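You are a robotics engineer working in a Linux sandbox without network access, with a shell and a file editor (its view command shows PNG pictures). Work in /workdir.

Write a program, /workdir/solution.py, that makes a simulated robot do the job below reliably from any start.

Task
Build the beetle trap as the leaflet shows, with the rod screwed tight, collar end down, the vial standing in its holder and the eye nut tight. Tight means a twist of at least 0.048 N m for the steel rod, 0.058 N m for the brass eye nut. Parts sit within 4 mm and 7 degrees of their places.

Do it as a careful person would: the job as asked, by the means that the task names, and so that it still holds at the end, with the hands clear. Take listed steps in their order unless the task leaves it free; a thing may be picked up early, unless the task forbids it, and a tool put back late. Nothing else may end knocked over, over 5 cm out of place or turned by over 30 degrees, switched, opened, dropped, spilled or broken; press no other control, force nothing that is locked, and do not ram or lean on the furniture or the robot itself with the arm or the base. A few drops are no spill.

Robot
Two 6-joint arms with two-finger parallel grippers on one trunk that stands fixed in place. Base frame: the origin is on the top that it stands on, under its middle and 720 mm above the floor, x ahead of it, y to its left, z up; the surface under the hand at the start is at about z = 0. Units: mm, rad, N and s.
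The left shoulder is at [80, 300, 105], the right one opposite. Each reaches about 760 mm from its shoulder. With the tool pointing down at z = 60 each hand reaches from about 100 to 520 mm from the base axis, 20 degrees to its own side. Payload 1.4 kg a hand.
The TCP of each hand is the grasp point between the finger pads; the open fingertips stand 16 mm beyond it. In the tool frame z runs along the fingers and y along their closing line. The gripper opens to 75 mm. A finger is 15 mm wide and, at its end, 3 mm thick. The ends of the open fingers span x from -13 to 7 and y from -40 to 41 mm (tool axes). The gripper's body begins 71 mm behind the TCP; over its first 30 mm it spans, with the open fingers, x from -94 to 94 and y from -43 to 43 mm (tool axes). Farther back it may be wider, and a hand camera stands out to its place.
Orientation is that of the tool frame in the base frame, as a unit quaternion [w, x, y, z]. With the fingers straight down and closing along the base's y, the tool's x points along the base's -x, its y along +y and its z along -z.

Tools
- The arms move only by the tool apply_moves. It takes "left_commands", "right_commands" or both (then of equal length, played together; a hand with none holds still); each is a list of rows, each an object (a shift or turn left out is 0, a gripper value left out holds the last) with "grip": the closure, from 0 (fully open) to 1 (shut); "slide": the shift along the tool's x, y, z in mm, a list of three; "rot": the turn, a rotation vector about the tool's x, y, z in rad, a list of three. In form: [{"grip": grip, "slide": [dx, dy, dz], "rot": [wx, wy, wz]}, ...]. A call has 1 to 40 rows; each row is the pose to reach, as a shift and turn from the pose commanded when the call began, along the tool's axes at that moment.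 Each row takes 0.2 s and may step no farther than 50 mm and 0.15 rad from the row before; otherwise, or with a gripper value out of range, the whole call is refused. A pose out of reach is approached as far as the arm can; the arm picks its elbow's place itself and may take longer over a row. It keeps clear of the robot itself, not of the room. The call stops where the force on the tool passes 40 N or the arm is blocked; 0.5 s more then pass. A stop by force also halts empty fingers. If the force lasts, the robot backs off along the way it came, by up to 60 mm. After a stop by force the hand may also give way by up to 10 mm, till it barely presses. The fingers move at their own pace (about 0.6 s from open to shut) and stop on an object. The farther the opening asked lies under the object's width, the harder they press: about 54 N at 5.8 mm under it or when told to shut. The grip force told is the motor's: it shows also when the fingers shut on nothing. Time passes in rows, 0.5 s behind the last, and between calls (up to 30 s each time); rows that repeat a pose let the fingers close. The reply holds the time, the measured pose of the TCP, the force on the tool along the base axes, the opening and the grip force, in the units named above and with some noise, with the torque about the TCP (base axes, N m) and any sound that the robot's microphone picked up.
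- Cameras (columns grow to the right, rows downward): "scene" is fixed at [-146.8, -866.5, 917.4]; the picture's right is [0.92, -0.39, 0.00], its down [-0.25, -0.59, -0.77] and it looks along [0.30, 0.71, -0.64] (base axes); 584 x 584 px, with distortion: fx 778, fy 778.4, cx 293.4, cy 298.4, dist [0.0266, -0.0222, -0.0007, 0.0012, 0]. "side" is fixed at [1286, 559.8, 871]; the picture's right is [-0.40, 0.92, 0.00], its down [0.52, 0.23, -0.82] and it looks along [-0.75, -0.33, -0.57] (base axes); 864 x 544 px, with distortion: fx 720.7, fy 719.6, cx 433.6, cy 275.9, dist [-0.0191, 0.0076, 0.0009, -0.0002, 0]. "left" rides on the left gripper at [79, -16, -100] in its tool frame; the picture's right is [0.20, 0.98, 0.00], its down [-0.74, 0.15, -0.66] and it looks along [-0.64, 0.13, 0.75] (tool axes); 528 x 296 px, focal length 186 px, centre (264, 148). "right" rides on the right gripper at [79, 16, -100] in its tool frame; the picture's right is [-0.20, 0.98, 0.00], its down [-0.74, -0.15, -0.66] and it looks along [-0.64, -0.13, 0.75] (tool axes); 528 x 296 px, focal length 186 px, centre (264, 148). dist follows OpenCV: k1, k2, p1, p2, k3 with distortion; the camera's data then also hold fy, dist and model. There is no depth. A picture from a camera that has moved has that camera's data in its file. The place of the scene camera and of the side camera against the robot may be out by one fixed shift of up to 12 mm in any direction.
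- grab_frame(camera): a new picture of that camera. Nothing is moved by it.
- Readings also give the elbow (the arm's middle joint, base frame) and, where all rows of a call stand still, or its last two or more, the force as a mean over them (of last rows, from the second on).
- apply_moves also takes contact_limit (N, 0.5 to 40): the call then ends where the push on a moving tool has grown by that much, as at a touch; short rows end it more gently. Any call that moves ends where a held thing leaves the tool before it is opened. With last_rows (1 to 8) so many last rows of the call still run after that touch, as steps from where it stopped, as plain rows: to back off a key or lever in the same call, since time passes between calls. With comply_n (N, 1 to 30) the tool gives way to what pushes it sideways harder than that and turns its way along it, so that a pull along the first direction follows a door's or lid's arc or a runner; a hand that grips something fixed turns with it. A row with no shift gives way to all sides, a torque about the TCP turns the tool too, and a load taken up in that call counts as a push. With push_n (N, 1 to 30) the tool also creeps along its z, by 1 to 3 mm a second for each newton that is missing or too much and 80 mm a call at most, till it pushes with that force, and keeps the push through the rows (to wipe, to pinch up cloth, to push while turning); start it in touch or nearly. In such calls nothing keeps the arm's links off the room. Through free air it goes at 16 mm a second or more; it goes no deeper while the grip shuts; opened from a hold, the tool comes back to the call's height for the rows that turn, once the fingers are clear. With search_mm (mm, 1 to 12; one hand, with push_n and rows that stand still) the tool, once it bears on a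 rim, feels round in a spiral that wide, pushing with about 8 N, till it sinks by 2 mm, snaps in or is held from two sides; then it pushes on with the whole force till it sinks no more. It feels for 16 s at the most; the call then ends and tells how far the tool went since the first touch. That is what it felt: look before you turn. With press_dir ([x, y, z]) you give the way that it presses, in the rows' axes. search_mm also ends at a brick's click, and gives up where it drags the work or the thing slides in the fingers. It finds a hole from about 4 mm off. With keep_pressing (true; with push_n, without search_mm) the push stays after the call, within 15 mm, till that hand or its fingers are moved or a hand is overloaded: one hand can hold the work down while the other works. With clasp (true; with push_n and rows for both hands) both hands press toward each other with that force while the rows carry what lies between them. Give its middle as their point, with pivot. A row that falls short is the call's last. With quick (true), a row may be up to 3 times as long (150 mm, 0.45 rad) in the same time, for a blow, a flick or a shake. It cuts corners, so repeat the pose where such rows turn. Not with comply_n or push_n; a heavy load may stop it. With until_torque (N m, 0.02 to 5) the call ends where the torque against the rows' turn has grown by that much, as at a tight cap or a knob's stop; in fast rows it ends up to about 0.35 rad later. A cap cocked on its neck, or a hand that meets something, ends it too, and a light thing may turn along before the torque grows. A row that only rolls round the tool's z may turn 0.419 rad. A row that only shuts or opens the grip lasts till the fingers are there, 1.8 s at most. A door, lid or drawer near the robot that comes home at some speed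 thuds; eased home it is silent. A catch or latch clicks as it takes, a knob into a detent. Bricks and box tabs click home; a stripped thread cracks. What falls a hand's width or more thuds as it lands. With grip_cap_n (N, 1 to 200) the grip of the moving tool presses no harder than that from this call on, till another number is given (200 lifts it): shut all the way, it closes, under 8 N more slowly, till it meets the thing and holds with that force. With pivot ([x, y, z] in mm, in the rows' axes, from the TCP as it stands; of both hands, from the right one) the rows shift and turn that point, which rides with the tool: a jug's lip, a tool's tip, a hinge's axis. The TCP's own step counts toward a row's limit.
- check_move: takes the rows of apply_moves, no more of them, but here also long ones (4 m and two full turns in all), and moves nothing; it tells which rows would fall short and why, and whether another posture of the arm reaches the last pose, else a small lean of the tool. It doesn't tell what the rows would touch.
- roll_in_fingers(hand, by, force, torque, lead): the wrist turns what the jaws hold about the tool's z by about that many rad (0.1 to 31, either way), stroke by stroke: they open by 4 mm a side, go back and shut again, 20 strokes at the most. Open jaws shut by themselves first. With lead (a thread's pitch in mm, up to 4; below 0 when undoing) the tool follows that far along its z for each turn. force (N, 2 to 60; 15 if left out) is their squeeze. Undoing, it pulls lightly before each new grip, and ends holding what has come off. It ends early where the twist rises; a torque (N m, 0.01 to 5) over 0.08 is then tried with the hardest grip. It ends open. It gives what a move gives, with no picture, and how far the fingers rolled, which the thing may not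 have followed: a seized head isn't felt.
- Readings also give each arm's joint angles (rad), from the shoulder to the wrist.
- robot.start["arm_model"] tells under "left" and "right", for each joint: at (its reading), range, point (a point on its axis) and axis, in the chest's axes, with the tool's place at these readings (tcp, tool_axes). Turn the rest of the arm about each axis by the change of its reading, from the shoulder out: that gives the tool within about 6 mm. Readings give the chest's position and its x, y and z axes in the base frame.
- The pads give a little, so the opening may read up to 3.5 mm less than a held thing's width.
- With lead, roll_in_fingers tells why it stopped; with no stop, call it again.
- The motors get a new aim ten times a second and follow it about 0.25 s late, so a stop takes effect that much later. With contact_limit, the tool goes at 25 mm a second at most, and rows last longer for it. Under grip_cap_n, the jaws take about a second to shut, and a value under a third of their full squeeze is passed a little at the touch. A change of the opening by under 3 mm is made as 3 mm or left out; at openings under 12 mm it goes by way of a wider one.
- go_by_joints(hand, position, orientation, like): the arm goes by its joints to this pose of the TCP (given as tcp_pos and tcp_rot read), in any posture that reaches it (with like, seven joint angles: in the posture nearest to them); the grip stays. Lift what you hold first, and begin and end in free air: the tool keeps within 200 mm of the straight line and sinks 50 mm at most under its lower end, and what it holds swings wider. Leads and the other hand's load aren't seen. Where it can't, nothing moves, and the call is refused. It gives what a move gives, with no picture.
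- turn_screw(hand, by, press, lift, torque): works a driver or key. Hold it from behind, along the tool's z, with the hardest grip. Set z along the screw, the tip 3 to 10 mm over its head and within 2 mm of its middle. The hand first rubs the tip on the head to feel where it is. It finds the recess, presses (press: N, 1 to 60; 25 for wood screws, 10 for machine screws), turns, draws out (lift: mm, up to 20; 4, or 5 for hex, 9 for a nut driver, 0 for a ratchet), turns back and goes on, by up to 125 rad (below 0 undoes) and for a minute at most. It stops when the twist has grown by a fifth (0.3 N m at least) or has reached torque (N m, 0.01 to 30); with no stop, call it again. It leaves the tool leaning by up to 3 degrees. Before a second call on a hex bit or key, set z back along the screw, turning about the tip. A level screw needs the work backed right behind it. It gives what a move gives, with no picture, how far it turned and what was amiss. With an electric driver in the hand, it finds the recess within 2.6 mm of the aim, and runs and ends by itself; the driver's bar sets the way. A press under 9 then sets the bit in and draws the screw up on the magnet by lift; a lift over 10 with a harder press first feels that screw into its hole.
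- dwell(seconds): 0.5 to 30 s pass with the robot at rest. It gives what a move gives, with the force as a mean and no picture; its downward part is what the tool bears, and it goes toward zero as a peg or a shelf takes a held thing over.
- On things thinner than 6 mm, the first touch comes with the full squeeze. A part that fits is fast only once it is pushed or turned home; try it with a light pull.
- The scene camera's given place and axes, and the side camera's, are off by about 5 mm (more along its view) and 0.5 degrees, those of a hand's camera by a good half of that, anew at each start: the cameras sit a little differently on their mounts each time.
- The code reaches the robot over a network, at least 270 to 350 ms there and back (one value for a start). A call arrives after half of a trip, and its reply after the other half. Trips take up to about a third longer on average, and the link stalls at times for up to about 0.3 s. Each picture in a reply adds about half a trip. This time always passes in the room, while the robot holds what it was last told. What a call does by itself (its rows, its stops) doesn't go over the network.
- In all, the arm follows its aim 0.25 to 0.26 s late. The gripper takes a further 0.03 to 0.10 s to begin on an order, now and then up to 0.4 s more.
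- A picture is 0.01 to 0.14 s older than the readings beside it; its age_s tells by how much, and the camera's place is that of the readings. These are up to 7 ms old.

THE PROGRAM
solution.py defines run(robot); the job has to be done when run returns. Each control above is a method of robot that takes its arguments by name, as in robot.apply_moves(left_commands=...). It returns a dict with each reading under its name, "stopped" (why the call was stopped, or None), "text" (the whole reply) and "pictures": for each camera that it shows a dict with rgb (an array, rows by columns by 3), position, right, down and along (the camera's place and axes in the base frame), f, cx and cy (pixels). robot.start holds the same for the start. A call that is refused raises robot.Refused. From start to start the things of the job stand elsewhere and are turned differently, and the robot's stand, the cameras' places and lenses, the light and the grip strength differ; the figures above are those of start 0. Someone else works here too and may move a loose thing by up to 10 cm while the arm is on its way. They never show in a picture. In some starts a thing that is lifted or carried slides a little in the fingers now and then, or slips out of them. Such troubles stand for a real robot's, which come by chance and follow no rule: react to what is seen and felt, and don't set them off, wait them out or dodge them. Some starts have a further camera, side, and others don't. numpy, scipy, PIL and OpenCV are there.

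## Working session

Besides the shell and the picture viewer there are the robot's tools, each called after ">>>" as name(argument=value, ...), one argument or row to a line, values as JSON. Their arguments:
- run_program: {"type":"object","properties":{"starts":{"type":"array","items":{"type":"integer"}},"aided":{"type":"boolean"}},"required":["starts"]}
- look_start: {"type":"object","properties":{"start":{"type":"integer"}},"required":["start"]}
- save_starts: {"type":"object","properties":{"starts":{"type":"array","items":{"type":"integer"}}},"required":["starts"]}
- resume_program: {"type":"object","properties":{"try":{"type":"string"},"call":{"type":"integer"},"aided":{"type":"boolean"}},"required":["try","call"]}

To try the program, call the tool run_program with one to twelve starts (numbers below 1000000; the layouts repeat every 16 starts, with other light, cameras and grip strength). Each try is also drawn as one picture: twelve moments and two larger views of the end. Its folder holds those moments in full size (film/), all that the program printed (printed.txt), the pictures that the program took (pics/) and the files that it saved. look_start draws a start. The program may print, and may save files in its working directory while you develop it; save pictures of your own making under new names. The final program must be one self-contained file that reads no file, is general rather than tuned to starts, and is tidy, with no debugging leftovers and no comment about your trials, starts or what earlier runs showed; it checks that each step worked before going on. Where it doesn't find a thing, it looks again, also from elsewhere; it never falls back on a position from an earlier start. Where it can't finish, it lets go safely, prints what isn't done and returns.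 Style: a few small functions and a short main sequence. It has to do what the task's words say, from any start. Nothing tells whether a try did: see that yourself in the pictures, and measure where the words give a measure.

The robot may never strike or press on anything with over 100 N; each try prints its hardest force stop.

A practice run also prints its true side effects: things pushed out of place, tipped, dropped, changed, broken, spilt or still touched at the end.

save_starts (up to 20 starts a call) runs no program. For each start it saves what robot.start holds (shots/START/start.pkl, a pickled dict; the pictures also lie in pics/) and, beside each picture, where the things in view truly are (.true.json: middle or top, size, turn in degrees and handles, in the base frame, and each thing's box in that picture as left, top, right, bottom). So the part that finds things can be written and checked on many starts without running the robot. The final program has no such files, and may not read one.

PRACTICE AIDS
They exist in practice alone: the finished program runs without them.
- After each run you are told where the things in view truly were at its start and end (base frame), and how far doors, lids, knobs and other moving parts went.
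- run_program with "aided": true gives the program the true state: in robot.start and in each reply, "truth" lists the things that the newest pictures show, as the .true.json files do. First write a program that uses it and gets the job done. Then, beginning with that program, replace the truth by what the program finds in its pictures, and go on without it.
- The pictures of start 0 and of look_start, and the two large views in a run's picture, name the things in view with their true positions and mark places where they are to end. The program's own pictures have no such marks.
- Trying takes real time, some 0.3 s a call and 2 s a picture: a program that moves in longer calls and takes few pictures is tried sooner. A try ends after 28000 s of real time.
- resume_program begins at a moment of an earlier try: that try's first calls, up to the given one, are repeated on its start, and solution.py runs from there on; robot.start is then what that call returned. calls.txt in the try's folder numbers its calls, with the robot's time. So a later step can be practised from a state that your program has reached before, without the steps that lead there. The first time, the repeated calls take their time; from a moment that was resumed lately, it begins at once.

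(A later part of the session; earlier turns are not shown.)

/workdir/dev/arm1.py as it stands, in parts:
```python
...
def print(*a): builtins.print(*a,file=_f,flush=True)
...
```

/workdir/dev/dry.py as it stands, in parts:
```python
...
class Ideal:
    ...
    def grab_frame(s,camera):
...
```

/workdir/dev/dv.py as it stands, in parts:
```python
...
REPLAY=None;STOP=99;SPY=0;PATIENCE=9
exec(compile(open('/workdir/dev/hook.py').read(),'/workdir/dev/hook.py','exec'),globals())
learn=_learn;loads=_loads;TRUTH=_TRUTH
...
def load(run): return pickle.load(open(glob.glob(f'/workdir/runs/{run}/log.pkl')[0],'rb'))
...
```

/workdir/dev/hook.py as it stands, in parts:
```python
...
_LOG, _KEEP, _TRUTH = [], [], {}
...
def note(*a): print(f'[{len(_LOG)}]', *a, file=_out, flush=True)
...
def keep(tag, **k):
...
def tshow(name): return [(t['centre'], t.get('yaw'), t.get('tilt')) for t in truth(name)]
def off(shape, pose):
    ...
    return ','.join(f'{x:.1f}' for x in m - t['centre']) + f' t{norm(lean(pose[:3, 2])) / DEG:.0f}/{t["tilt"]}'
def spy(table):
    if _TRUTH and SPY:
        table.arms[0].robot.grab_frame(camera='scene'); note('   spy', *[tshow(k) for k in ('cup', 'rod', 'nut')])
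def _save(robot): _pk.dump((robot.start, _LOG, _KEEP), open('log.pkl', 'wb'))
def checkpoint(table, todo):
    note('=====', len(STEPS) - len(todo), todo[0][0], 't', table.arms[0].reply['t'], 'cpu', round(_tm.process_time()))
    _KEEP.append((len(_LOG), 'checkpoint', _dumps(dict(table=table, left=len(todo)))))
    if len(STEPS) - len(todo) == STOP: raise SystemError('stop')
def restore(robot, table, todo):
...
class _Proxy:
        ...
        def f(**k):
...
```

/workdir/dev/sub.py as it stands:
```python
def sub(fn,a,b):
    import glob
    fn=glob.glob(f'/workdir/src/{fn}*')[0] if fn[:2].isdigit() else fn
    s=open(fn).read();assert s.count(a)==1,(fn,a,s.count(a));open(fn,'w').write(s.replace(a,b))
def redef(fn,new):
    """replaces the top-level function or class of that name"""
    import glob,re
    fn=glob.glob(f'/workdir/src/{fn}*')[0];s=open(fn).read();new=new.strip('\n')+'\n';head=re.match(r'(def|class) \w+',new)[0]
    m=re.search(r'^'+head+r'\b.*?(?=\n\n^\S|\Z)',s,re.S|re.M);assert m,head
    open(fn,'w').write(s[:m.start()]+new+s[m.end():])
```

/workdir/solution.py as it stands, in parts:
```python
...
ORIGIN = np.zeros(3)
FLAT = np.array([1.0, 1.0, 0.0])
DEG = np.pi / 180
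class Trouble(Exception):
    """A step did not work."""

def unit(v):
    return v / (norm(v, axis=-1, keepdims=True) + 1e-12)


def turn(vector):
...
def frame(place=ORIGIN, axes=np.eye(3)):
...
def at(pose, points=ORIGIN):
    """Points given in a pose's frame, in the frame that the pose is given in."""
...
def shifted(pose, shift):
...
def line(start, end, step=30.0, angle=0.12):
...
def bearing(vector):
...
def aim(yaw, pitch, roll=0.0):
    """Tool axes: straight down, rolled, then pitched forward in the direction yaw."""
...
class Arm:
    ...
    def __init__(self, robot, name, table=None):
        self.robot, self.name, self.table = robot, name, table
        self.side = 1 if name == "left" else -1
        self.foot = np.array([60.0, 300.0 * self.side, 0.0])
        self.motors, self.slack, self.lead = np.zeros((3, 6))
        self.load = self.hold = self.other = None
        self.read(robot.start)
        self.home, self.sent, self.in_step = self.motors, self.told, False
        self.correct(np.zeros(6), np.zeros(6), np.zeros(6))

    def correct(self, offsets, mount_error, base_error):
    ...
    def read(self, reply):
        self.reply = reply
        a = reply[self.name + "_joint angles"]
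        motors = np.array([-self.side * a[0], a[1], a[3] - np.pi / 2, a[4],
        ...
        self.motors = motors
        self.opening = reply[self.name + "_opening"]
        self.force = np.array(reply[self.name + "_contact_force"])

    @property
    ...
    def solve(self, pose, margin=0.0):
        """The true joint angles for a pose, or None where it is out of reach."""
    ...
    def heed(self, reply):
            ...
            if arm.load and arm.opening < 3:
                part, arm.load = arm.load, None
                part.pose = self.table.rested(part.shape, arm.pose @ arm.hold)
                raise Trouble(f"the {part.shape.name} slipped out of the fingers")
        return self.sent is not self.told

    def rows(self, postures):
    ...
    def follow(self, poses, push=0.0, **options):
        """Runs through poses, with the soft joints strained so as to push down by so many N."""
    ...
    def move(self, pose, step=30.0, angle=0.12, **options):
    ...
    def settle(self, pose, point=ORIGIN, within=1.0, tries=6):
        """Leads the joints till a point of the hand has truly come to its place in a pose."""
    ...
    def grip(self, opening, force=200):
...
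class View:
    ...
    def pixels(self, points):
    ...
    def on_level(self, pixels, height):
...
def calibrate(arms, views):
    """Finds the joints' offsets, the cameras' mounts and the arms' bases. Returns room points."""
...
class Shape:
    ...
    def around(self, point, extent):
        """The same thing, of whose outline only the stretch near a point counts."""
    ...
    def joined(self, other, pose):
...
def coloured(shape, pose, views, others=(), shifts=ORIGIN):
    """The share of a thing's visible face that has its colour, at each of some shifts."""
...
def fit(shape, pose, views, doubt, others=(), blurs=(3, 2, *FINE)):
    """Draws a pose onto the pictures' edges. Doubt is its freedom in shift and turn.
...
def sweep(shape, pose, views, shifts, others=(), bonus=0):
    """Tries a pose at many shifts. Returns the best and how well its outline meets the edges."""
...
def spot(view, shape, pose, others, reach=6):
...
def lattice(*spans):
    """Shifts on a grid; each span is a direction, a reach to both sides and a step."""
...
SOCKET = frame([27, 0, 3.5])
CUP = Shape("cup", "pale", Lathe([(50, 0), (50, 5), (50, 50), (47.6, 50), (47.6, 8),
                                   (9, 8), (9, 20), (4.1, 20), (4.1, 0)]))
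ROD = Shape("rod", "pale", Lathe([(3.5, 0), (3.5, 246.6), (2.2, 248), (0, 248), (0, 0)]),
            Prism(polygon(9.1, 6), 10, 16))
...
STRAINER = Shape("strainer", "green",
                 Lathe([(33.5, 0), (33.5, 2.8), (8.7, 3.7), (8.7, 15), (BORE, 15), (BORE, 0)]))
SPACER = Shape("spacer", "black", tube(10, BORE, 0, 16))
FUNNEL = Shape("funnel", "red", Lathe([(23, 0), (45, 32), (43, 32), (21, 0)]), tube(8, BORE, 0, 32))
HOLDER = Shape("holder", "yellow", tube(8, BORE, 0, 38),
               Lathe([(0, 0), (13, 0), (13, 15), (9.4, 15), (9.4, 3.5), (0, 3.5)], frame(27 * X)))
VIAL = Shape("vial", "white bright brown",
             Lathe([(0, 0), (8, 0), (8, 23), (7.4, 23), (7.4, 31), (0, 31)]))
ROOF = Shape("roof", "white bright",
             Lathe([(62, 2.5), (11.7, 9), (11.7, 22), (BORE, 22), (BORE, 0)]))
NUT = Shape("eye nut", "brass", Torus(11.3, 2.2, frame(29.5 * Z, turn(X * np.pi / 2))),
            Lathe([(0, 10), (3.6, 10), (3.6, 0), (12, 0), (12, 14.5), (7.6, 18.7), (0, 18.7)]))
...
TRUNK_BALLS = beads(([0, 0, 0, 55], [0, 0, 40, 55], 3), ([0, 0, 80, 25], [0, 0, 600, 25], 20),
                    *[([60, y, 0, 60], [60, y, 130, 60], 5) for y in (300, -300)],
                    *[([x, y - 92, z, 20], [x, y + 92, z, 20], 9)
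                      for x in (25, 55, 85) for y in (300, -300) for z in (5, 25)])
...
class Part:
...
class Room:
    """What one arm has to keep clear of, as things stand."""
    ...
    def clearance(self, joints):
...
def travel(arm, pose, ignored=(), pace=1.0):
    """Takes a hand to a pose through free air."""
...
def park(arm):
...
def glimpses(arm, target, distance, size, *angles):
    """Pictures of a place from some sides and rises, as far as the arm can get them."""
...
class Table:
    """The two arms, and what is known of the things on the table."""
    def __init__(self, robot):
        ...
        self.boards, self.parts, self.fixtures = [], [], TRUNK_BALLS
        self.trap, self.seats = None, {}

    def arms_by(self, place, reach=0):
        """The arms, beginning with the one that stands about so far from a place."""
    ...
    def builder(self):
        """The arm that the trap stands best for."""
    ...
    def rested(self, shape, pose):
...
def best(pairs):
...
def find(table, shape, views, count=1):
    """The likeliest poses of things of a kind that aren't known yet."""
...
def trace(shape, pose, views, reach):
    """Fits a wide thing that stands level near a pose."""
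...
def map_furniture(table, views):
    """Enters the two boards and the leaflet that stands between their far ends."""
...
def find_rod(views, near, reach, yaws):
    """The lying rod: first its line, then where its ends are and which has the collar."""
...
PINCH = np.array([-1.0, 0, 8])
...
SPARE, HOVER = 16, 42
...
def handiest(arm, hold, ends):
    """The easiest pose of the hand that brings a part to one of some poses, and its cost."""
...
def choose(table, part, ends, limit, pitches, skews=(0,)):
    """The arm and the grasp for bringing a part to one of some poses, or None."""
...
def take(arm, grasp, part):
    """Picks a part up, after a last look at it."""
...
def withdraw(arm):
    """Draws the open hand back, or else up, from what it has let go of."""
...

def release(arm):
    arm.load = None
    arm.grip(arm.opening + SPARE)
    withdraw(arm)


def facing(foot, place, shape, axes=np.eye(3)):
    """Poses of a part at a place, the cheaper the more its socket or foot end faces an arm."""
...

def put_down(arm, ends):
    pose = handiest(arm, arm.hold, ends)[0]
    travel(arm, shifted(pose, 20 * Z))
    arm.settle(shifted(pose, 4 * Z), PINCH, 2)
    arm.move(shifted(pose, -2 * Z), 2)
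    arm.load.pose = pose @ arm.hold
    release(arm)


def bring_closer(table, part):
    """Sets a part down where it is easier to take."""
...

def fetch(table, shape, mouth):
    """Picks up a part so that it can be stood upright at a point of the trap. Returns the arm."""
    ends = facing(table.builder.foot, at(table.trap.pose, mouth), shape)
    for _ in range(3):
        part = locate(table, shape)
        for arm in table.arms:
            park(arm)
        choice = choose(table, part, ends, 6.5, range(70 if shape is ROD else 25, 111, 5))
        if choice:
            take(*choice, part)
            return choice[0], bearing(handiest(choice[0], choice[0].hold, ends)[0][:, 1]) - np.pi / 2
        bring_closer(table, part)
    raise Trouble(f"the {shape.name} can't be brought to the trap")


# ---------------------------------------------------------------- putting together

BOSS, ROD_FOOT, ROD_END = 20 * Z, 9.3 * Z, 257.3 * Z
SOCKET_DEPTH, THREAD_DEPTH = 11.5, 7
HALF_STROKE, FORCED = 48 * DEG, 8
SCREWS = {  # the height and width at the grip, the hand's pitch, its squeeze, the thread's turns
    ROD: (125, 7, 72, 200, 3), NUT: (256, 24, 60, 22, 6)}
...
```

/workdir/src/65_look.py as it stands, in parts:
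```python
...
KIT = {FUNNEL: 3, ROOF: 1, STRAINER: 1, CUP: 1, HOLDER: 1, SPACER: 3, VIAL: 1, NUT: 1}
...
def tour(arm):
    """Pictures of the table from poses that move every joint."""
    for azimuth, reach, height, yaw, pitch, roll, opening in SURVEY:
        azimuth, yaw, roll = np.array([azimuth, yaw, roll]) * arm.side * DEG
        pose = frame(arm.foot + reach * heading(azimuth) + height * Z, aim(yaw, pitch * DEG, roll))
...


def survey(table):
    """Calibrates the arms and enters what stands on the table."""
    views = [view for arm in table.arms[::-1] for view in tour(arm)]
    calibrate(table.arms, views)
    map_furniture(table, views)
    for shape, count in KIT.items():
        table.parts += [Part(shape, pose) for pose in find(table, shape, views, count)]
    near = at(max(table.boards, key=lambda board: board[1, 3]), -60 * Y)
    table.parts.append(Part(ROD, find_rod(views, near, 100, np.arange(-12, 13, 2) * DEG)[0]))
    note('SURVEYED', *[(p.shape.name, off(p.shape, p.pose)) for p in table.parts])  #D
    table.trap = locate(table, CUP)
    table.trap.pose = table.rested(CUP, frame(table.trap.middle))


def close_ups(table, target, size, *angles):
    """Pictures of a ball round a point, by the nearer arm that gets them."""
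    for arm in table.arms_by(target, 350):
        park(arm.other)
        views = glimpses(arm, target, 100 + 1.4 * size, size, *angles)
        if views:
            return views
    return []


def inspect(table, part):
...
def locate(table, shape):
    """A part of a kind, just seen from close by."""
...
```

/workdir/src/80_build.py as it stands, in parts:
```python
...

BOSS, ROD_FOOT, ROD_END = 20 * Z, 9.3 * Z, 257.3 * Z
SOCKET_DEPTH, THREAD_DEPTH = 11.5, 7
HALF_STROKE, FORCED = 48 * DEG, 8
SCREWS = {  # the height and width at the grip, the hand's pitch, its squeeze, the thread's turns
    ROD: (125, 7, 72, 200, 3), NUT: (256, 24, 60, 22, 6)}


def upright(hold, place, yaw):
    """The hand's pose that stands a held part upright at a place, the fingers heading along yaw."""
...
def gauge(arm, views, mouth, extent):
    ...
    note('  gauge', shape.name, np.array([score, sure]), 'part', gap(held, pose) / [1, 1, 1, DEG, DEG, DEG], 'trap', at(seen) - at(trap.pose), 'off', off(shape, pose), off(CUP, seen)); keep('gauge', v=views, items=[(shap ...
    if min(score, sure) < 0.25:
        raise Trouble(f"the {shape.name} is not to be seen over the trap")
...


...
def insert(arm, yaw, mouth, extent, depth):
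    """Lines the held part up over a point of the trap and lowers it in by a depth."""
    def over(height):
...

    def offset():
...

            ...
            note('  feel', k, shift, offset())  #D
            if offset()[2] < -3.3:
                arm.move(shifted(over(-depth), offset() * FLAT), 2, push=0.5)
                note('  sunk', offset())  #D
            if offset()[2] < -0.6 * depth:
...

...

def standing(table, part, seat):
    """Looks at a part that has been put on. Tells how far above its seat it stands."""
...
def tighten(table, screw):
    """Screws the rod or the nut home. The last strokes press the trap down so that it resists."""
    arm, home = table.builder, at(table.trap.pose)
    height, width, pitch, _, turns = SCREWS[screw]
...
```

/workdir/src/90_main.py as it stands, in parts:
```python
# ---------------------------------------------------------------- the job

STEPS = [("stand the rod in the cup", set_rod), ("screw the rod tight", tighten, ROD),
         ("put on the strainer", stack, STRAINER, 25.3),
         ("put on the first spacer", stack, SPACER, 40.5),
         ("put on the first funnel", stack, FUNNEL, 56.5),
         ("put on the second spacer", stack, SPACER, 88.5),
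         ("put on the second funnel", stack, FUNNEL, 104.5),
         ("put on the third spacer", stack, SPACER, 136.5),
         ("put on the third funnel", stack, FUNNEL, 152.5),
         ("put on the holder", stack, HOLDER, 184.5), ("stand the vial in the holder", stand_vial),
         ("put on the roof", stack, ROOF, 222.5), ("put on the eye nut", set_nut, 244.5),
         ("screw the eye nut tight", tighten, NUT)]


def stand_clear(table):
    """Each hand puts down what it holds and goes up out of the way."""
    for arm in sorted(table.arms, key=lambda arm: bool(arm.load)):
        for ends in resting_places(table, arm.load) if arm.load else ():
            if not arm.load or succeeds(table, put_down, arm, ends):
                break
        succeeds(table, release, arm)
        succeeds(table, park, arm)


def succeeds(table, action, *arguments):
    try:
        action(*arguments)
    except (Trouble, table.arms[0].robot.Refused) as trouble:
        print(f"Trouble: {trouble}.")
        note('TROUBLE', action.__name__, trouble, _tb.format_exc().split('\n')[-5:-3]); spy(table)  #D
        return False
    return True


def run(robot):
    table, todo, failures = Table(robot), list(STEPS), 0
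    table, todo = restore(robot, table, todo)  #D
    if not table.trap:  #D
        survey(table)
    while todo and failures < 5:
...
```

View /workdir/start0/pics/000_scene.png

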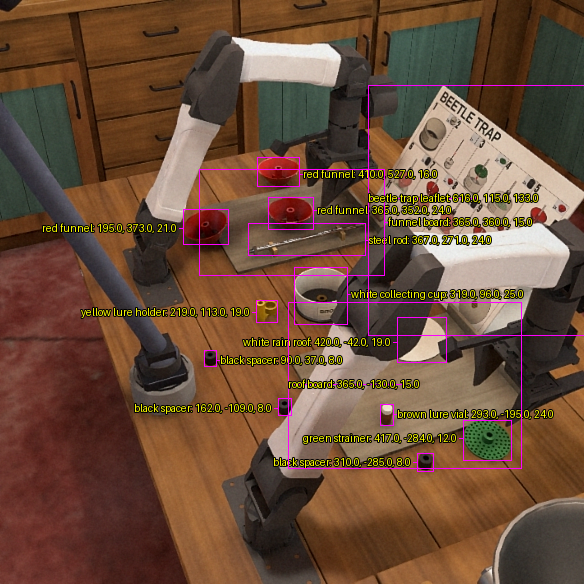

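```bash
cd /workdir && for r in 026_start1 028_start1; do W=150 ./lg $r "stroke\|spy\|inspect\|chosen\|gripped\|last look\|relay" ; done
```

```text
[63] ===== 0 stand the rod in the cup t 127.6 cpu 0
[85] anchor [-2. 0.55 0.01] scores [0.68 0.65] rest [0.74 0.77] off -0.9,0.3,0 t0/0
[85] gauge rod 0.75 [-1.53 -1.68 -2.14 -0.35 -0.43 1.26] off -1,-0,1.2 t1/0
[90] anchor [-0.13 0.93 0.01] scores [0.69 0.62] rest [1.03 1.16] off -1,1.2,0 t0/0
[90] gauge rod 0.72 [0.06 1.4 -0.01 0.11 0.34 0.57] off -1.3,0.3,1.1 t0/0
[95] feel 0 [0. 0. 0.] [-0.04 0.76 -5.36]
[96] sunk [-1.06 1.39 -6.59]
[99] ===== 1 screw the rod tight t 202.4 cpu 10
[200] ===== 2 put on the strainer t 394.1 cpu 11
[222] anchor [-1.35 -4.3 -0.06] scores [0.74 0.71] rest [2.99 4.85] off -1.4,0.8,-0 t0/0
[222] gauge strainer 0.5 [3.8 0.83 -0.67 -0.42 0.16 -0.04] off 2,3.2,1.6 t0/1
[225] anchor [0.99 -0.91 -0.04] scores [0.78 0.79] rest [2.74 2.1] off -0.4,-0.1,-0.1 t0/0
[225] gauge strainer 0.62 [-2.86 -2.47 0.51 0.2 -0.78 0.13] off -1.1,0.7,2.1 t1/1
[229] anchor [-0.56 0.43 -0.05] scores [0.8 0.78] rest [4.93 2.43] off -1,0.3,-0.1 t0/0
[229] gauge strainer 0.54 [-2.37 -0.99 -0.47 0.06 -0.15 -0.03] off -2.6,-0.1,2.1 t0/0
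[232] anchor [1.28 -0.69 -0.02] scores [0.85 0.78] rest [1.61 1.11] off 0.3,-0.3,-0.2 t0/0
[232] gauge strainer 0.67 [2.77 0.57 -0.7 0.06 0.08 -0.02] off -0.3,0.2,1.8 t0/0
[235] feel 0 [0. 0. 0.] [0.69 -0.4 -0.08]
[236] feel 1 [-0.69 0.4 0.] [0.69 -0.4 -0.08]
[237] feel 2 [-2.19 1.55 0.] [-0.64 0.86 -6.72]
[238] sunk [-0.54 1.15 -15.97]
[239] lowered [0.47 1.18 136.02] [2. -2. 2.2]
[240] reply apply_moves 458.5 {'heard': 'thud'}
[244] anchor [-0.63 -0.08 -0.] scores [0.64] rest [0.07] off -0.3,-0.4,-0.2 t0/0
[244] standing strainer [-1.38 1.1 2.59] [0.62 0.97] off -2.6,0.8,2.2 t1/0 -1.3,-0.4,-0.2 t0/0
[244] ===== 3 put on the first spacer t 466.9 cpu 17
[264] anchor [1.5 -0.06 -0.01] scores [0.78 0.8] rest [0.96 0.81] off 1.2,-0.5,-0.2 t0/0
[264] gauge spacer 0.75 [3.03 2.22 -1.44 -1.33 1.63 -0.1] off 6,4.5,-1.5 t2/0
[267] anchor [0.34 -0.1 0.04] scores [0.82 0.61] rest [1.28 5.38] off 1.5,-0.6,-0.1 t0/0
[267] gauge spacer 0.55 [2.24 1.27 0.13 -0.67 -0.06 -0.04] off 8.1,6.1,-0.9 t1/2
[272] anchor [0.27 0.19 -0.01] scores [0.76 0.78] rest [0.35 0.96] off 1.8,-0.4,-0.1 t0/0
[272] gauge spacer 0.77 [-6.19 -5.34 1.09 1.49 -1.26 0.02] off 2.4,0.5,0.6 t2/2
[275] anchor [-1.17 -0.35 -0.03] scores [0.79 0.79] rest [2.56 1.23] off 0.6,-0.7,-0.2 t0/0
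[275] gauge spacer 0.76 [-0.17 0.36 1.74 -0.12 0.37 -0.06] off 1.8,0.5,0.9 t1/1
[280] feel 0 [0. 0. 0.] [0.73 1.02 -7.22]
[281] sunk [0.77 0.74 -15.18]
[282] lowered [1.93 1.2 144.5] [3.8 3. 5.]
[283] reply apply_moves 525.8 {'heard': 'thud'}
[287] anchor [1.2 1.92 -0.] scores [0.6] rest [0.23] off 1.8,1.2,-0.2 t0/0
[287] standing spacer [0.26 -1.15 -1.22] [0.68 0.56] off 2,1.1,-1.9 t0/0 1.8,2.3,-0.5 t0/0
[287] ===== 4 put on the first funnel t 536.2 cpu 21
[313] anchor [-0.52 -1.93 0.02] scores [0.73 0.73] rest [3.07 1.36] off 1.3,-0.8,-0.1 t0/0
[313] gauge funnel 0.41 [1.12 1.39 -3.74 0.07 0.7 -0.37] off 1.6,-0.1,-3.8 t1/0
[316] anchor [-2.09 -1.05 0.] scores [0.81 0.75] rest [6.43 6.54] off -0.8,-1.8,-0.1 t0/0
[316] gauge funnel 0.42 [0.16 0.41 9.72 -0.1 -0.63 -0.02] off 1.7,1.3,7.1 t0/1
[319] anchor [-0.91 0.03 -0.11] scores [0.76 0.75] rest [7.43 4.29] off -1.7,-1.8,-0.2 t0/0
[319] gauge funnel 0.61 [-1.45 0.3 1.11 0.08 0.05 0.11] off 0.7,1.4,7.7 t0/1
[324] feel 0 [0. 0. 0.] [2. 2.82 6.4]
[325] feel 1 [-2. -2.82 -0.] [0.53 -0.05 -4.28]
[326] sunk [1.52 0.78 -18.78]
[327] lowered [7.1 6.68 119.02] [0.3 0.7 6.5]
[332] anchor [5.6 5.31 0.] scores [0.62] rest [0.78] off -0.1,-0.5,-0.2 t0/0
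[332] standing funnel [-1. 0.94 0.85] [0.67 0.83] off -2.1,1.5,0.1 t0/0 -1.1,0.5,-0.5 t0/0
[332] ===== 5 put on the second spacer t 615.4 cpu 27
[355] anchor [0.9 -0.07 -0.02] scores [0.74 0.83] rest [0.92 0.85] off 0.8,-0.5,-0.3 t0/0
[355] gauge spacer 0.72 [-0.84 -1.22 1.55 -0.38 0.37 0.13] off 1.5,-0.3,0.4 t1/1
[358] anchor [-0.93 -0.63 -0.04] scores [0.86 0.78] rest [2.96 1.29] off -0.2,-1.2,-0.3 t0/0
[358] gauge spacer 0.57 [3.34 2.9 0.61 -0.61 0.73 0.13] off 5.2,2.4,0.8 t1/0
[361] anchor [0.59 0.24 -0.01] scores [0.8 0.77] rest [1.74 0.95] off 0.4,-0.9,-0.3 t0/0
[361] gauge spacer 0.53 [5.55 3.4 -3.55 -1.08 4. -1.29] off 11.8,6.1,-1.7 t4/1
[365] anchor [-0.93 -0.03 -0.05] scores [0.83 0.79] rest [4.68 1.3] off -0.5,-0.9,-0.4 t0/0
[365] gauge spacer 0.52 [1.67 2.44 2.45 1.47 0.96 -0.07] off 13.4,8.8,0.6 t2/5
[367] feel 0 [0. 0. 0.] [-1.02 -1.05 -6.67]
[368] sunk [-2.41 -2.49 -17.91]
[369] lowered [-1.21 -0.49 55.58] [0.6 1.1 1.]
[374] anchor [2.44 1.73 0.] scores [0.54] rest [0.31] off 2,0.8,-0.4 t0/0
[374] standing spacer [-1.06 0.96 2.95] [0.22 0.] off 11,12.8,27.1 t0/19 12.1,11.8,24.5 t0/19
[374] Traceback (most recent call last):
 File "solution.py", line 1751, in run
 try: _run(robot)
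 ~~~~^^^^^^^
 File "solution.py", line 1666, in run
 step(table, *arguments)
 ~~~~^^^^^^^^^^^^^^^^^^^
 File "solution.py", line 1564, in stack
 finish(arm, level * Z)
 ~~~~~~^^^^^^^^^^^^^^^^
 File "solution.py", line 1555, in finish
 if abs(standing(arm.table, part, seat)) > 4:
 ~~~~~~~~^^^^^^^^^^^^^^^^^^^^^^^
 File "solution.py", line 1539, in standing
 raise Trouble(f"the {shape.name} is not to be seen in its place")
<run_path>.Trouble: the spacer is not to be seen in its place

[374] real 605 cpu 31
[332] ===== 5 put on the second spacer t 615.4 cpu 1
[356] gauge spacer [0.76 0.78] part [0.01 -0.76 -0.49 -1.22 -0.33 0.32] trap [2.45 0.9 -0.06] off 2.6,0.7,-1 t1/0 2.3,0.4,-0.3 t0/0
[360] gauge spacer [0.77 0.78] part [0.42 0.13 0.47 0.92 -0.37 0.15] trap [0.07 -0.77 -0.15] off 3.3,0.7,0.4 t1/1 2.4,-0.3,-0.5 t0/0
[365] feel 0 [0. 0. 0.] [0.38 -0.86 -9.01]
[366] sunk [0.38 -0.84 -18.4]
[368] lowered [0.37 -0.8 69.46] [2.3 2.1 1.4]
[373] standing spacer [1.25 -0.27 -0.94] [0.61 0.71 0.18] off 0.8,-0.4,-1.3 t0/0
[373] ===== 6 put on the second funnel t 685.4 cpu 5
[393] gauge funnel [0.69 0.82] part [0.43 -1.19 -0.09 -0.04 0.25 0.09] trap [-0.59 0.28 -0.47] off -0.5,0,0.1 t0/0 0.1,-0,-0.5 t0/0
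[396] gauge funnel [0.69 0.85] part [0.46 -0.44 -0.22 -0.24 0.04 0.36] trap [0.58 -0.09 2.54] off 0.3,-0.2,0.4 t0/0 0.6,-0.1,2.1 t0/0
[399] feel 0 [0. 0. 0.] [0.35 -2.83 -2.59]
[400] feel 1 [-0.35 2.83 0.] [-0.38 -2.21 -2.78]
[401] feel 2 [-0.79 5.79 0.] [-1.07 0.32 -4.04]
[402] sunk [-0.87 0.52 -13.14]
[404] lowered [-0.34 -0.42 36.7] [2.5 -1.4 1.9]
[408] standing funnel [-0.01 0.01 -0.63] [0.62 0.63 0.88] off 0.3,3.2,-0.8 t0/0
[408] ===== 7 put on the third spacer t 755.2 cpu 9
[430] gauge spacer [0.69 0.75] part [0.12 -0.75 0.48 -0.54 0.29 0.09] trap [0.74 -1.9 -0.92] off 2.7,0.1,-0.5 t0/0 2.4,-0,-0.9 t0/0
[433] gauge spacer [0.7 0.77] part [0.45 0.31 -0.01 0.86 -1.1 0.1] trap [-0.76 -0.23 0.97] off 2.6,0.1,-0.2 t1/0 1.7,-0.3,0 t0/0
[436] feel 0 [0. 0. 0.] [1.15 0.45 -7.94]
[437] sunk [1.06 0.23 -16.63]
[439] lowered [1.2 0.35 26.8] [0.8 2.5 0.6]
[444] standing spacer [0.29 -1.3 -1.02] [0.66 0.72 0.16] off 1.3,0.4,-0.3 t0/0
[444] ===== 8 put on the third funnel t 823.8 cpu 14
[464] gauge funnel [0.67 0.81] part [0.18 -0.49 -0.25 0.05 -0.01 -0.21] trap [-0.66 -1.04 -1.37] off 0.2,-0.2,-0.2 t0/0 0.6,-0.6,-1.4 t0/0
[467] gauge funnel [0.69 0.84] part [0.15 -0.36 -0.07 0.01 0.13 0.1] trap [0.55 0.21 -0.17] off 0.6,0.3,1.1 t0/0 1.2,-0.4,-1.5 t0/0
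[472] feel 0 [0. 0. 0.] [-0.11 0.17 -7.35]
[473] sunk [-1.04 1.09 -16.61]
[475] lowered [-0.24 0.59 1.34] [2.9 -1.3 2.6]
[479] standing funnel [0.18 0.79 -0.14] [0.57 0.64 0.91] off -1.1,1.5,1.5 t1/0
[479] ===== 9 put on the holder t 888.2 cpu 18
[506] gauge holder [0.77 0.78] part [1.29 -0.28 1.57 -0.28 -0.45 7.71] trap [-0.25 0.7 -0.5] off 2.3,0.6,0.3 t1/1 1,-0.2,-0.5 t0/0
[510] gauge holder [0.77 0.76] part [-0.25 0.11 0.17 0.1 -0.22 0.4] trap [0.43 -0.11 0.13] off 2.2,-0,-0.1 t0/0 1.4,-0.3,-0.4 t0/0
[514] feel 0 [0. 0. 0.] [-0.28 0.25 -8.9]
[515] sunk [-0.56 -0.08 -17.66]
[517] lowered [1.26 0.3 0.48] [2.3 2. 3.]
[522] standing holder [-0.11 -0.31 -0.65] [0.62 0.81 0.79] off 1.3,-0.4,-0.6 t1/1
[522] ===== 10 stand the vial in the holder t 961.3 cpu 21
[563] gauge vial [0.63 0.73] part [-0.34 0.35 0.19 0.77 -0.82 0.41] trap [1.26 -0.84 -1.58] off 1,-1,-0.8 t1/0 2.1,-0.7,-1.6 t0/0
[566] gauge vial [0.56 0.72] part [0.42 0.37 0.51 0.26 -0.8 -0.02] trap [0.06 0.46 0.83] off 2.1,-0.2,-0.3 t1/0 2.1,-0.3,-0.7 t0/0
[570] feel 0 [0. 0. 0.] [0.42 -0.79 -8.39]
[571] sunk [1.22 -1.7 -11.51]
[576] standing vial [-1.22 -1.31 -3.29] [0.55 0.41 0.66] off 6,0.8,-4.3 t1/3
[576] ===== 11 put on the roof t 1063.4 cpu 31
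[597] gauge roof [0.67 0.66] part [0.71 0.03 0.36 -0.22 0.29 -0.31] trap [4.46 -1.33 -0.24] off 2,0.6,1.1 t0/0 2.7,0.8,-0.2 t0/0
[601] gauge roof [0.68 0.62] part [-0.2 0.04 -0.61 -0.04 0.22 0.24] trap [-0.56 -0.12 0.25] off 2.6,-0.5,0.8 t0/1 2.1,0.7,0 t0/0
[603] feel 0 [0. 0. 0.] [0.35 0.41 -0.45]
[604] feel 1 [-0.35 -0.41 0.] [-0.08 -0.04 -1.24]
[605] feel 2 [-1.09 0.37 0.] [-0.06 -0.03 -1.24]
[606] feel 3 [-0.89 -1.15 0.] [-0.38 -0.4 -3.89]
[607] sunk [-0.81 -1.01 -16.05]
[609] lowered [0.41 -0.12 0.69] [3. 2.5 2.6]
[614] standing roof [0.41 -0.44 1.81] [0.49 0.64 0.85] off 0.4,-1.2,0.5 t2/2
[614] ===== 12 put on the eye nut t 1134.1 cpu 36
[658] gauge eye nut [0.63 0.65] part [-1.07 1.26 0.87 0.17 0.17 1.38] trap [4. -1.64 0.86] off 2.1,-0.9,0.5 t1/1 2.7,-0.6,0.9 t0/0
[662] gauge eye nut [0.68 0.71] part [-1.1 -0.14 -0.6 -0.75 1.9 0.83] trap [0.18 -0.16 -0.82] off 1.5,-0.5,-0.7 t2/1 2.8,-0.8,0 t0/0
[666] feel 0 [0. 0. 0.] [1.71 -1.2 0.15]
[667] feel 1 [-1.71 1.2 -0.] [0.12 0.18 0.07]
[668] feel 2 [-2.64 1.76 -0.] [-1.79 0.51 -0.72]
[669] feel 3 [-0.72 -0.29 0.] [-1.48 0.21 -0.83]
[670] feel 4 [1.92 1. 0.] [0.04 -0.27 -4.39]
[671] sunk [-0.12 -0.53 -4.49]
[674] ===== 13 screw the eye nut tight t 1252.8 cpu 50
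[785] real 1417 cpu 51
```

```bash
cd /workdir && ./py - <<'E'
from sub import *
sub('20','''        self.force = np.array(reply[self.name + "_contact_force"])
''','''        self.twist = reply[self.name + "_wrist_torque"][2]
        self.force = np.array(reply[self.name + "_contact_force"])  #D
''')
sub('20','''                part, arm.load = arm.load, None
                part.pose = self.table.rested(part.shape, arm.pose @ arm.hold)
                raise Trouble(f"the {part.shape.name} slipped out of the fingers")
        return self.sent is not self.told
''','''                raise Trouble(f"the {arm.let_go().shape.name} slipped out of the fingers")
        return self.sent is not self.told

    def let_go(self):
        """Notes that the held part has left the hand, and returns it."""
        part, self.load = self.load, None
        part.pose = self.table.rested(part.shape, self.pose @ self.hold)
        return part
''')
sub('60','''        self.trap, self.seats = None, {}
''','''        self.trap, self.seats, self.turns = None, {}, {ROD: 0, NUT: 0}
''')
redef('65','''
def survey(table):
    """Calibrates the arms and enters what stands on the table."""
    table.boards, table.parts, table.fixtures = [], [], TRUNK_BALLS
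    views = [view for arm in table.arms[::-1] for view in tour(arm)]
    calibrate(table.arms, views)
    map_furniture(table, views)
    for shape, count in KIT.items():
        table.parts += [Part(shape, pose) for pose in find(table, shape, views, count)]
    near = at(max(table.boards, key=lambda board: board[1, 3]), -60 * Y)
    table.parts.append(Part(ROD, find_rod(views, near, 100, np.arange(-12, 13, 2) * DEG)[0]))
    note('SURVEYED', *[(p.shape.name, off(p.shape, p.pose)) for p in table.parts])  #D
    table.trap = locate(table, CUP)
    table.trap.pose = table.rested(CUP, frame(table.trap.middle))
''')
sub('65','''    """Pictures of the table from poses that move every joint."""
''','''    """Pictures of the table from poses that move every joint."""
    arm.correct(*np.zeros((3, 6)))
''')
sub('20','self.correct(np.zeros(6), np.zeros(6), np.zeros(6))','self.correct(*np.zeros((3, 6)))')
redef('65','''
def close_ups(table, target, size, *angles):
    """Pictures of a ball round a point, by the handiest arm that gets them."""
    for arm in sorted(table.arms_by(target, 350), key=lambda arm: bool(arm.load)):
        park(arm.other)
        views = glimpses(arm, target, 100 + 1.4 * size, size, *angles)
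        if views:
            return views
    return []
''')
open('/workdir/src/65_look.py','a').write('''

def find_trap(table):
    """Looks where the trap stands now, in case that it has been moved."""
    trap = table.trap
    views = close_ups(table, at(trap.pose, 60 * Z), 100, (-0.4, 0.7), (0.4, 0.8))
    pose, score = trace(trap.shape, table.rested(CUP, trap.pose), views, 111)
    note('find_trap', len(views), round(score, 2), at(pose) - at(trap.pose), 'off', off(CUP, pose)); keep('trap', v=views, items=[(trap.shape, pose)])  #D
    if score < 0.4:
        raise Trouble("the trap is not to be seen")
    trap.pose = table.rested(CUP, frame(at(pose)))
''')
redef('70','''
def release(arm):
    if arm.load:
        arm.let_go()
    arm.grip(arm.opening + SPARE)
    withdraw(arm)
''')
redef('70','''
def put_down(arm, ends):
    pose = handiest(arm, arm.hold, ends)[0]
    travel(arm, shifted(pose, 20 * Z))
    arm.settle(shifted(pose, 4 * Z), PINCH, 2)
    arm.move(shifted(pose, -2 * Z), 2)
    release(arm)
''')
redef('70','''
def fetch(table, shape, mouth):
    """Gets a part in hand so that it can be stood upright at a point of the trap.

    Returns the arm, and the yaw that its fingers should head along there.
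    """
    ends = facing(table.builder.foot, at(table.trap.pose, mouth), shape)
    for _ in range(4):
        for arm in table.arms:
            if arm.load:
                return arm, bearing(handiest(arm, arm.hold, ends)[0][:, 1]) - np.pi / 2
        part = locate(table, shape)
        for arm in table.arms:
            park(arm)
        choice = choose(table, part, ends, 6.5, range(70 if shape is ROD else 25, 111, 5))
        if choice:
            take(*choice, part)
        else:
            bring_closer(table, part)
    raise Trouble(f"the {shape.name} can't be brought to the trap")
''')
sub('80','''SOCKET_DEPTH, THREAD_DEPTH = 11.5, 7
HALF_STROKE, FORCED = 48 * DEG, 8
SCREWS = {  # the height and width at the grip, the hand's pitch, its squeeze, the thread's turns
    ROD: (125, 7, 72, 200, 3), NUT: (256, 24, 60, 22, 6)}
''','''SOCKET_DEPTH, HALF_STROKE = 11.5, 48 * DEG
SCREW_GRIPS = {  # the height and the width at the grip, the hand's pitch and its squeeze
    ROD: (125, 7, 72, 200), NUT: (256, 24, 60, 22)}
THREADS = {  # how deep a thread sinks before it takes, its turns, and the twist when it is tight
    ROD: (6.6, 3.1, 0.06), NUT: (4.6, 6.75, 0.12)}
''')
sub('80','min(score, sure) < 0.25','min(score, sure) < 0.4')
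sub('80','''            if offset()[2] < -3.3:
                arm.move(shifted(over(-depth), offset() * FLAT), 2, push=0.5)
''','''            if offset()[2] < -min(3.3, 0.6 * depth):
                arm.move(shifted(over(-max(depth, 7)), offset() * FLAT), 2, push=0.5)
''')
s=open('/workdir/src/80_build.py').read()
s=s[:s.index('def standing')]+'''def standing(table, shape, seat):
    """The pose in which a part stands at its seat in the trap, or None where none is seen there."""
    trap, detail = table.trap, table.trap.shape.around(seat, 75)
    spins = {HOLDER: range(0, 360, 6), NUT: range(0, 180, 10), ROD: range(0, 60, 10)}.get(shape, [0])
    shifts = lattice((Z, 10, 0.6), (X, 1, 1), (Y, 1, 1)) + 5 * Z
    shape = shape.around(ORIGIN, 40) if shape is ROD else shape
    for side in (0, 0.7, -0.7):
        for view in close_ups(table, at(trap.pose, seat + 12 * Z), 40,
                              (side, 0.8 if seat[2] < 50 else 0.45)):
            seen, sure = spot(view, detail, trap.pose, [(shape, trap.pose @ frame(seat))], 12)
            others = [(trap.shape, seen)]
            pose = best(sweep(shape, seen @ frame(seat, turn(Z * spin * DEG)), [view], shifts, others)
                        for spin in spins)[0]
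            pose, score = fit(shape, pose, [view], [0.5, 0.5, 2, 0.02, 0.02, 0.1], others)
            note('standing', shape.name, at(inv(seen) @ pose) - seat, np.array([sure, score, coloured(shape, pose, [view], others)]), 'off', off(shape, pose)); keep('standing', v=[view], items=[(shape, pose), (detail, seen)], trap=trap, seat=seat)  #D
            if sure > 0.35 and score + coloured(shape, pose, [view], others) / 2 > 0.55:
                place = view.on_level(view.pixels(at(seen, seat)), at(trap.pose, seat)[2])
                trap.pose = frame(place - seat)
                return pose
    return None


def seated(table, shape, seat):
    """Checks on a part that has left the hand at the trap. Once seen there, it is a piece of it."""
    trap = table.trap
    trap.pose = table.rested(CUP, trap.pose)
    for part in table.parts:
        if part.shape is shape and norm((at(part.pose) - at(trap.pose, seat)) * FLAT) < 40:
            pose = standing(table, shape, seat)
            if pose is not None:
                table.parts.remove(part)
                table.seats[shape] = frame(seat, turn(Z * bearing(pose[:, 0])))
                trap.shape = trap.shape.joined(shape, table.seats[shape])
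            return pose is not None
    return False


def mount(table, method, shape, level=None):
    """Puts a part in its seat, unless it has slipped into it already."""
    seat = level * Z if level else at(table.seats[HOLDER] @ SOCKET)
    if not seated(table, shape, seat):
        release(method(table, shape, seat))
        if not seated(table, shape, seat):
            raise Trouble(f"the {shape.name} is not to be seen in its place")


def stack(table, shape, seat):
    arm, yaw = fetch(table, shape, ROD_END)
    insert(arm, yaw, ROD_END, 42, 14)
    succeeds(lower, arm, yaw, seat)
    return arm


def stand(table, shape, seat):
    arm, yaw = fetch(table, shape, seat + SOCKET_DEPTH * Z)
    insert(arm, yaw, seat + SOCKET_DEPTH * Z, 24, SOCKET_DEPTH)
    return arm


def start_thread(table, screw, _):
    """Sets the rod in the cup's boss, or the nut on the rod, and turns it a little."""
    mouth, extent = (BOSS, 60) if screw is ROD else (ROD_END, 42)
    arm, yaw = fetch(table, screw, mouth)
    insert(arm, yaw + 0.3, mouth, extent, THREADS[screw][0])
    poses = [upright(arm.hold, at(arm.pose @ arm.hold), yaw + k / 10) for k in range(3, -7, -1)]
    succeeds(arm.follow, [pose for pose in poses if arm.solve(pose) is not None])
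    return arm


def stroke(arm, yaws, home, screw, push):
    """Turns the open hand back round the trap, grips, turns forward and opens.

    Returns the twist felt. It counts as endless where a tight thread forces the hand aside.
    """
    def arc(end):
        return [frame(place + height * Z, aim(yaw, pitch * DEG)) @ frame(-4 * Z)
                for place, yaw in zip(np.linspace(at(trap.pose), end, len(yaws)), yaws)]

    trap, (height, width, pitch, force) = arm.table.trap, SCREW_GRIPS[screw]
    poses = arc(at(trap.pose))
    arm.follow(line(arm.goal, poses[-1])[:-1] + poses[::-1])
    arm.settle(poses[0], within=1.5, tries=2)
    arm.grip(0, force)
    if abs(arm.opening - width) > 4:
        raise Trouble(f"the fingers missed the {screw.name}")
    twists, pinch = [], at(inv(arm.pose) @ trap.pose, height * Z) * [1, 0, 1]
    for stage in np.array_split(arc(home), 3 if push else 1):
        arm.follow(stage, push)
        twists.append(arm.twist)
        note('  stroke', arm.opening, push, at(arm.pose) - at(stage[-1]), arm.force, arm.twist)  #D
        if norm((at(arm.pose) - at(stage[-1])) * FLAT) > 8:
            twists.append(np.inf)
            break
    if push:
        arm.follow(stage[-1:])
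    trap.pose = shifted(trap.pose, (at(arm.pose, pinch) - at(trap.pose)) * FLAT)
    arm.grip(width + 2 * SPARE)
    return np.mean(twists)


def tighten(table, screw):
    """Screws the rod or the nut home. The last strokes press the trap down so that it resists."""
    arm, home, twists = table.builder, at(table.trap.pose), []
    (height, width, pitch, _), (_, turns, tight) = SCREW_GRIPS[screw], THREADS[screw]
    poses = {yaw: frame(home + height * Z, aim(yaw, pitch * DEG))
             for yaw in bearing(home - arm.foot) + np.linspace(HALF_STROKE, -HALF_STROKE, 15)}
    yaws = [yaw for yaw in poses if arm.solve(poses[yaw], 0.06) is not None]
    park(arm.other)
    arm.grip(width + 2 * SPARE)
    travel(arm, poses[yaws[-1]] @ frame(-55 * Z))
    twists, share = table.twists[screw], (yaws[0] - yaws[-1]) / (2 * np.pi)
    while len(twists) * share < turns + 2:
        twists.append(stroke(arm, yaws, home, screw, 5 * (len(twists) * share > turns - 0.6)))
        spy(table)  #D
        if (len(twists) * share > turns - 0.4 * np.isinf(twists[-1])
                and twists[-1] > np.median(twists) + tight):
            break
    else:
        print(f"The {screw.name} was not felt to come tight.")
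    note('tightened', screw.name, round(len(twists) * share, 2), np.median(twists), np.array(twists[-6:]))  #D
    withdraw(arm)
'''
s=s.replace("arm, home, twists = table.builder, at(table.trap.pose), []","arm, home = table.builder, at(table.trap.pose)")
open('/workdir/src/80_build.py','w').write(s)
sub('60','self.trap, self.seats, self.turns = None, {}, {ROD: 0, NUT: 0}','self.trap, self.seats, self.twists = None, {}, {ROD: [], NUT: []}')
sub('10','''def unit(v):''','''def succeeds(action, *arguments):
    try:
        action(*arguments)
    except SystemError: raise  #D
    except Exception as trouble:
        print(f"Trouble: {trouble}.")
        note('TROUBLE', action.__name__, repr(trouble), [(f.name, f.lineno) for f in _tb.extract_tb(trouble.__traceback__)[1:]])  #D
        return False
    return True


def unit(v):''')
open('/workdir/src/90_main.py','w').write('''# ---------------------------------------------------------------- the job

STEPS = [("find the parts", survey),
         ("stand the rod in the cup", mount, start_thread, ROD, 9.3),
         ("screw the rod tight", tighten, ROD),
         ("put on the strainer", mount, stack, STRAINER, 25.3),
         ("put on the first spacer", mount, stack, SPACER, 40.5),
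         ("put on the first funnel", mount, stack, FUNNEL, 56.5),
         ("put on the second spacer", mount, stack, SPACER, 88.5),
         ("put on the second funnel", mount, stack, FUNNEL, 104.5),
         ("put on the third spacer", mount, stack, SPACER, 136.5),
         ("put on the third funnel", mount, stack, FUNNEL, 152.5),
         ("put on the holder", mount, stack, HOLDER, 184.5),
         ("stand the vial in the holder", mount, stand, VIAL),
         ("put on the roof", mount, stack, ROOF, 222.5),
         ("set the eye nut on the rod", mount, start_thread, NUT, 244.5),
         ("screw the eye nut tight", tighten, NUT)]


def back_off(arm):
    arm.lead[:] = 0
    if Room(arm).clearance(arm.joints) < 10:
        if arm.load:
            arm.move(shifted(arm.goal, 25 * Z), 5)
        else:
            release(arm)


def stand_clear(table):
    """Both hands go up out of the way, the empty one first."""
    for arm in sorted(table.arms, key=lambda arm: bool(arm.load)):
        succeeds(back_off, arm)
        succeeds(park, arm)


def put_back(table):
    """A part that is still held goes back to where it was taken."""
    for arm in table.arms:
        if arm.load:
            succeeds(put_down, arm, [(arm.load.pose, 0)])
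            stand_clear(table)


def carry_out(table, step, *arguments):
    """Tries a step till it has worked. After every other failure it starts from a new grip."""
    for attempt in range(8):
        if succeeds(step, table, *arguments):
            return True
        spy(table, 1)  #D
        if attempt >= PATIENCE: raise SystemError  #D
        stand_clear(table)
        if attempt % 2:
            put_back(table)
        if table.trap:
            succeeds(find_trap, table)
    return False


def run(robot):
    table, todo = Table(robot), list(STEPS)
    table, todo = restore(robot, table, todo); checkpoint(table, todo)  #D
    while todo and carry_out(table, *todo[0][1:]):
        todo.pop(0)
        checkpoint(table, todo)  #D
    stand_clear(table)
    for name, *_ in todo:
        print(f"Not done: {name}.")
''')
sub('/workdir/dev/hook.py','''def spy(table):
    if _TRUTH and SPY:
        table.arms[0].robot.grab_frame(camera='scene'); note('   spy', *[tshow(k) for k in ('cup', 'rod', 'nut')])''','''def spy(table, every=0):
    if _TRUTH and (SPY or every):
        old = [t['centre'] for T in _TRUTH.values() for t in T]
        table.arms[0].robot.grab_frame(camera='scene')
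        note('   spy', *[tshow(k) for k in (('cup', 'rod', 'nut') if not every else ('cup',))], *[(t['name'][-8:], t['centre'], t.get('tilt')) for T in _TRUTH.values() for t in T if every and min(norm(np.subtract(old, t['centre']), axis=1)) > 3])''')
sub('/workdir/dev/hook.py',"todo[0][0], 't'","todo and todo[0][0], 't'")
sub('/workdir/dev/hook.py',"'cpu', round(_tm.process_time()))\n","'cpu', round(_tm.process_time()), _tm.strftime('%H:%M'))\n")
E
grep -n "ROD_FOOT" src/*.py; sed -i 's/^BOSS, ROD_FOOT, ROD_END = 20 \* Z, 9.3 \* Z, 257.3 \* Z/BOSS, ROD_END = 20 * Z, 257.3 * Z/' src/80_build.py; PAT=2 ./mk - && python3 -m pyflakes solution.py 2>/dev/null | head
```

```text
src/80_build.py:3:BOSS, ROD_FOOT, ROD_END = 20 * Z, 9.3 * Z, 257.3 * Z
```

```bash
cd /workdir && ./py - <<'E'
from sub import *
sub('80','''* FLAT) < 40:
            pose = standing''','''* FLAT) < 25:
            part.pose = frame(at(trap.pose, seat), part.pose)
            pose = standing''')
E
PAT=2 ./mk -
```

```text
(no output)
```

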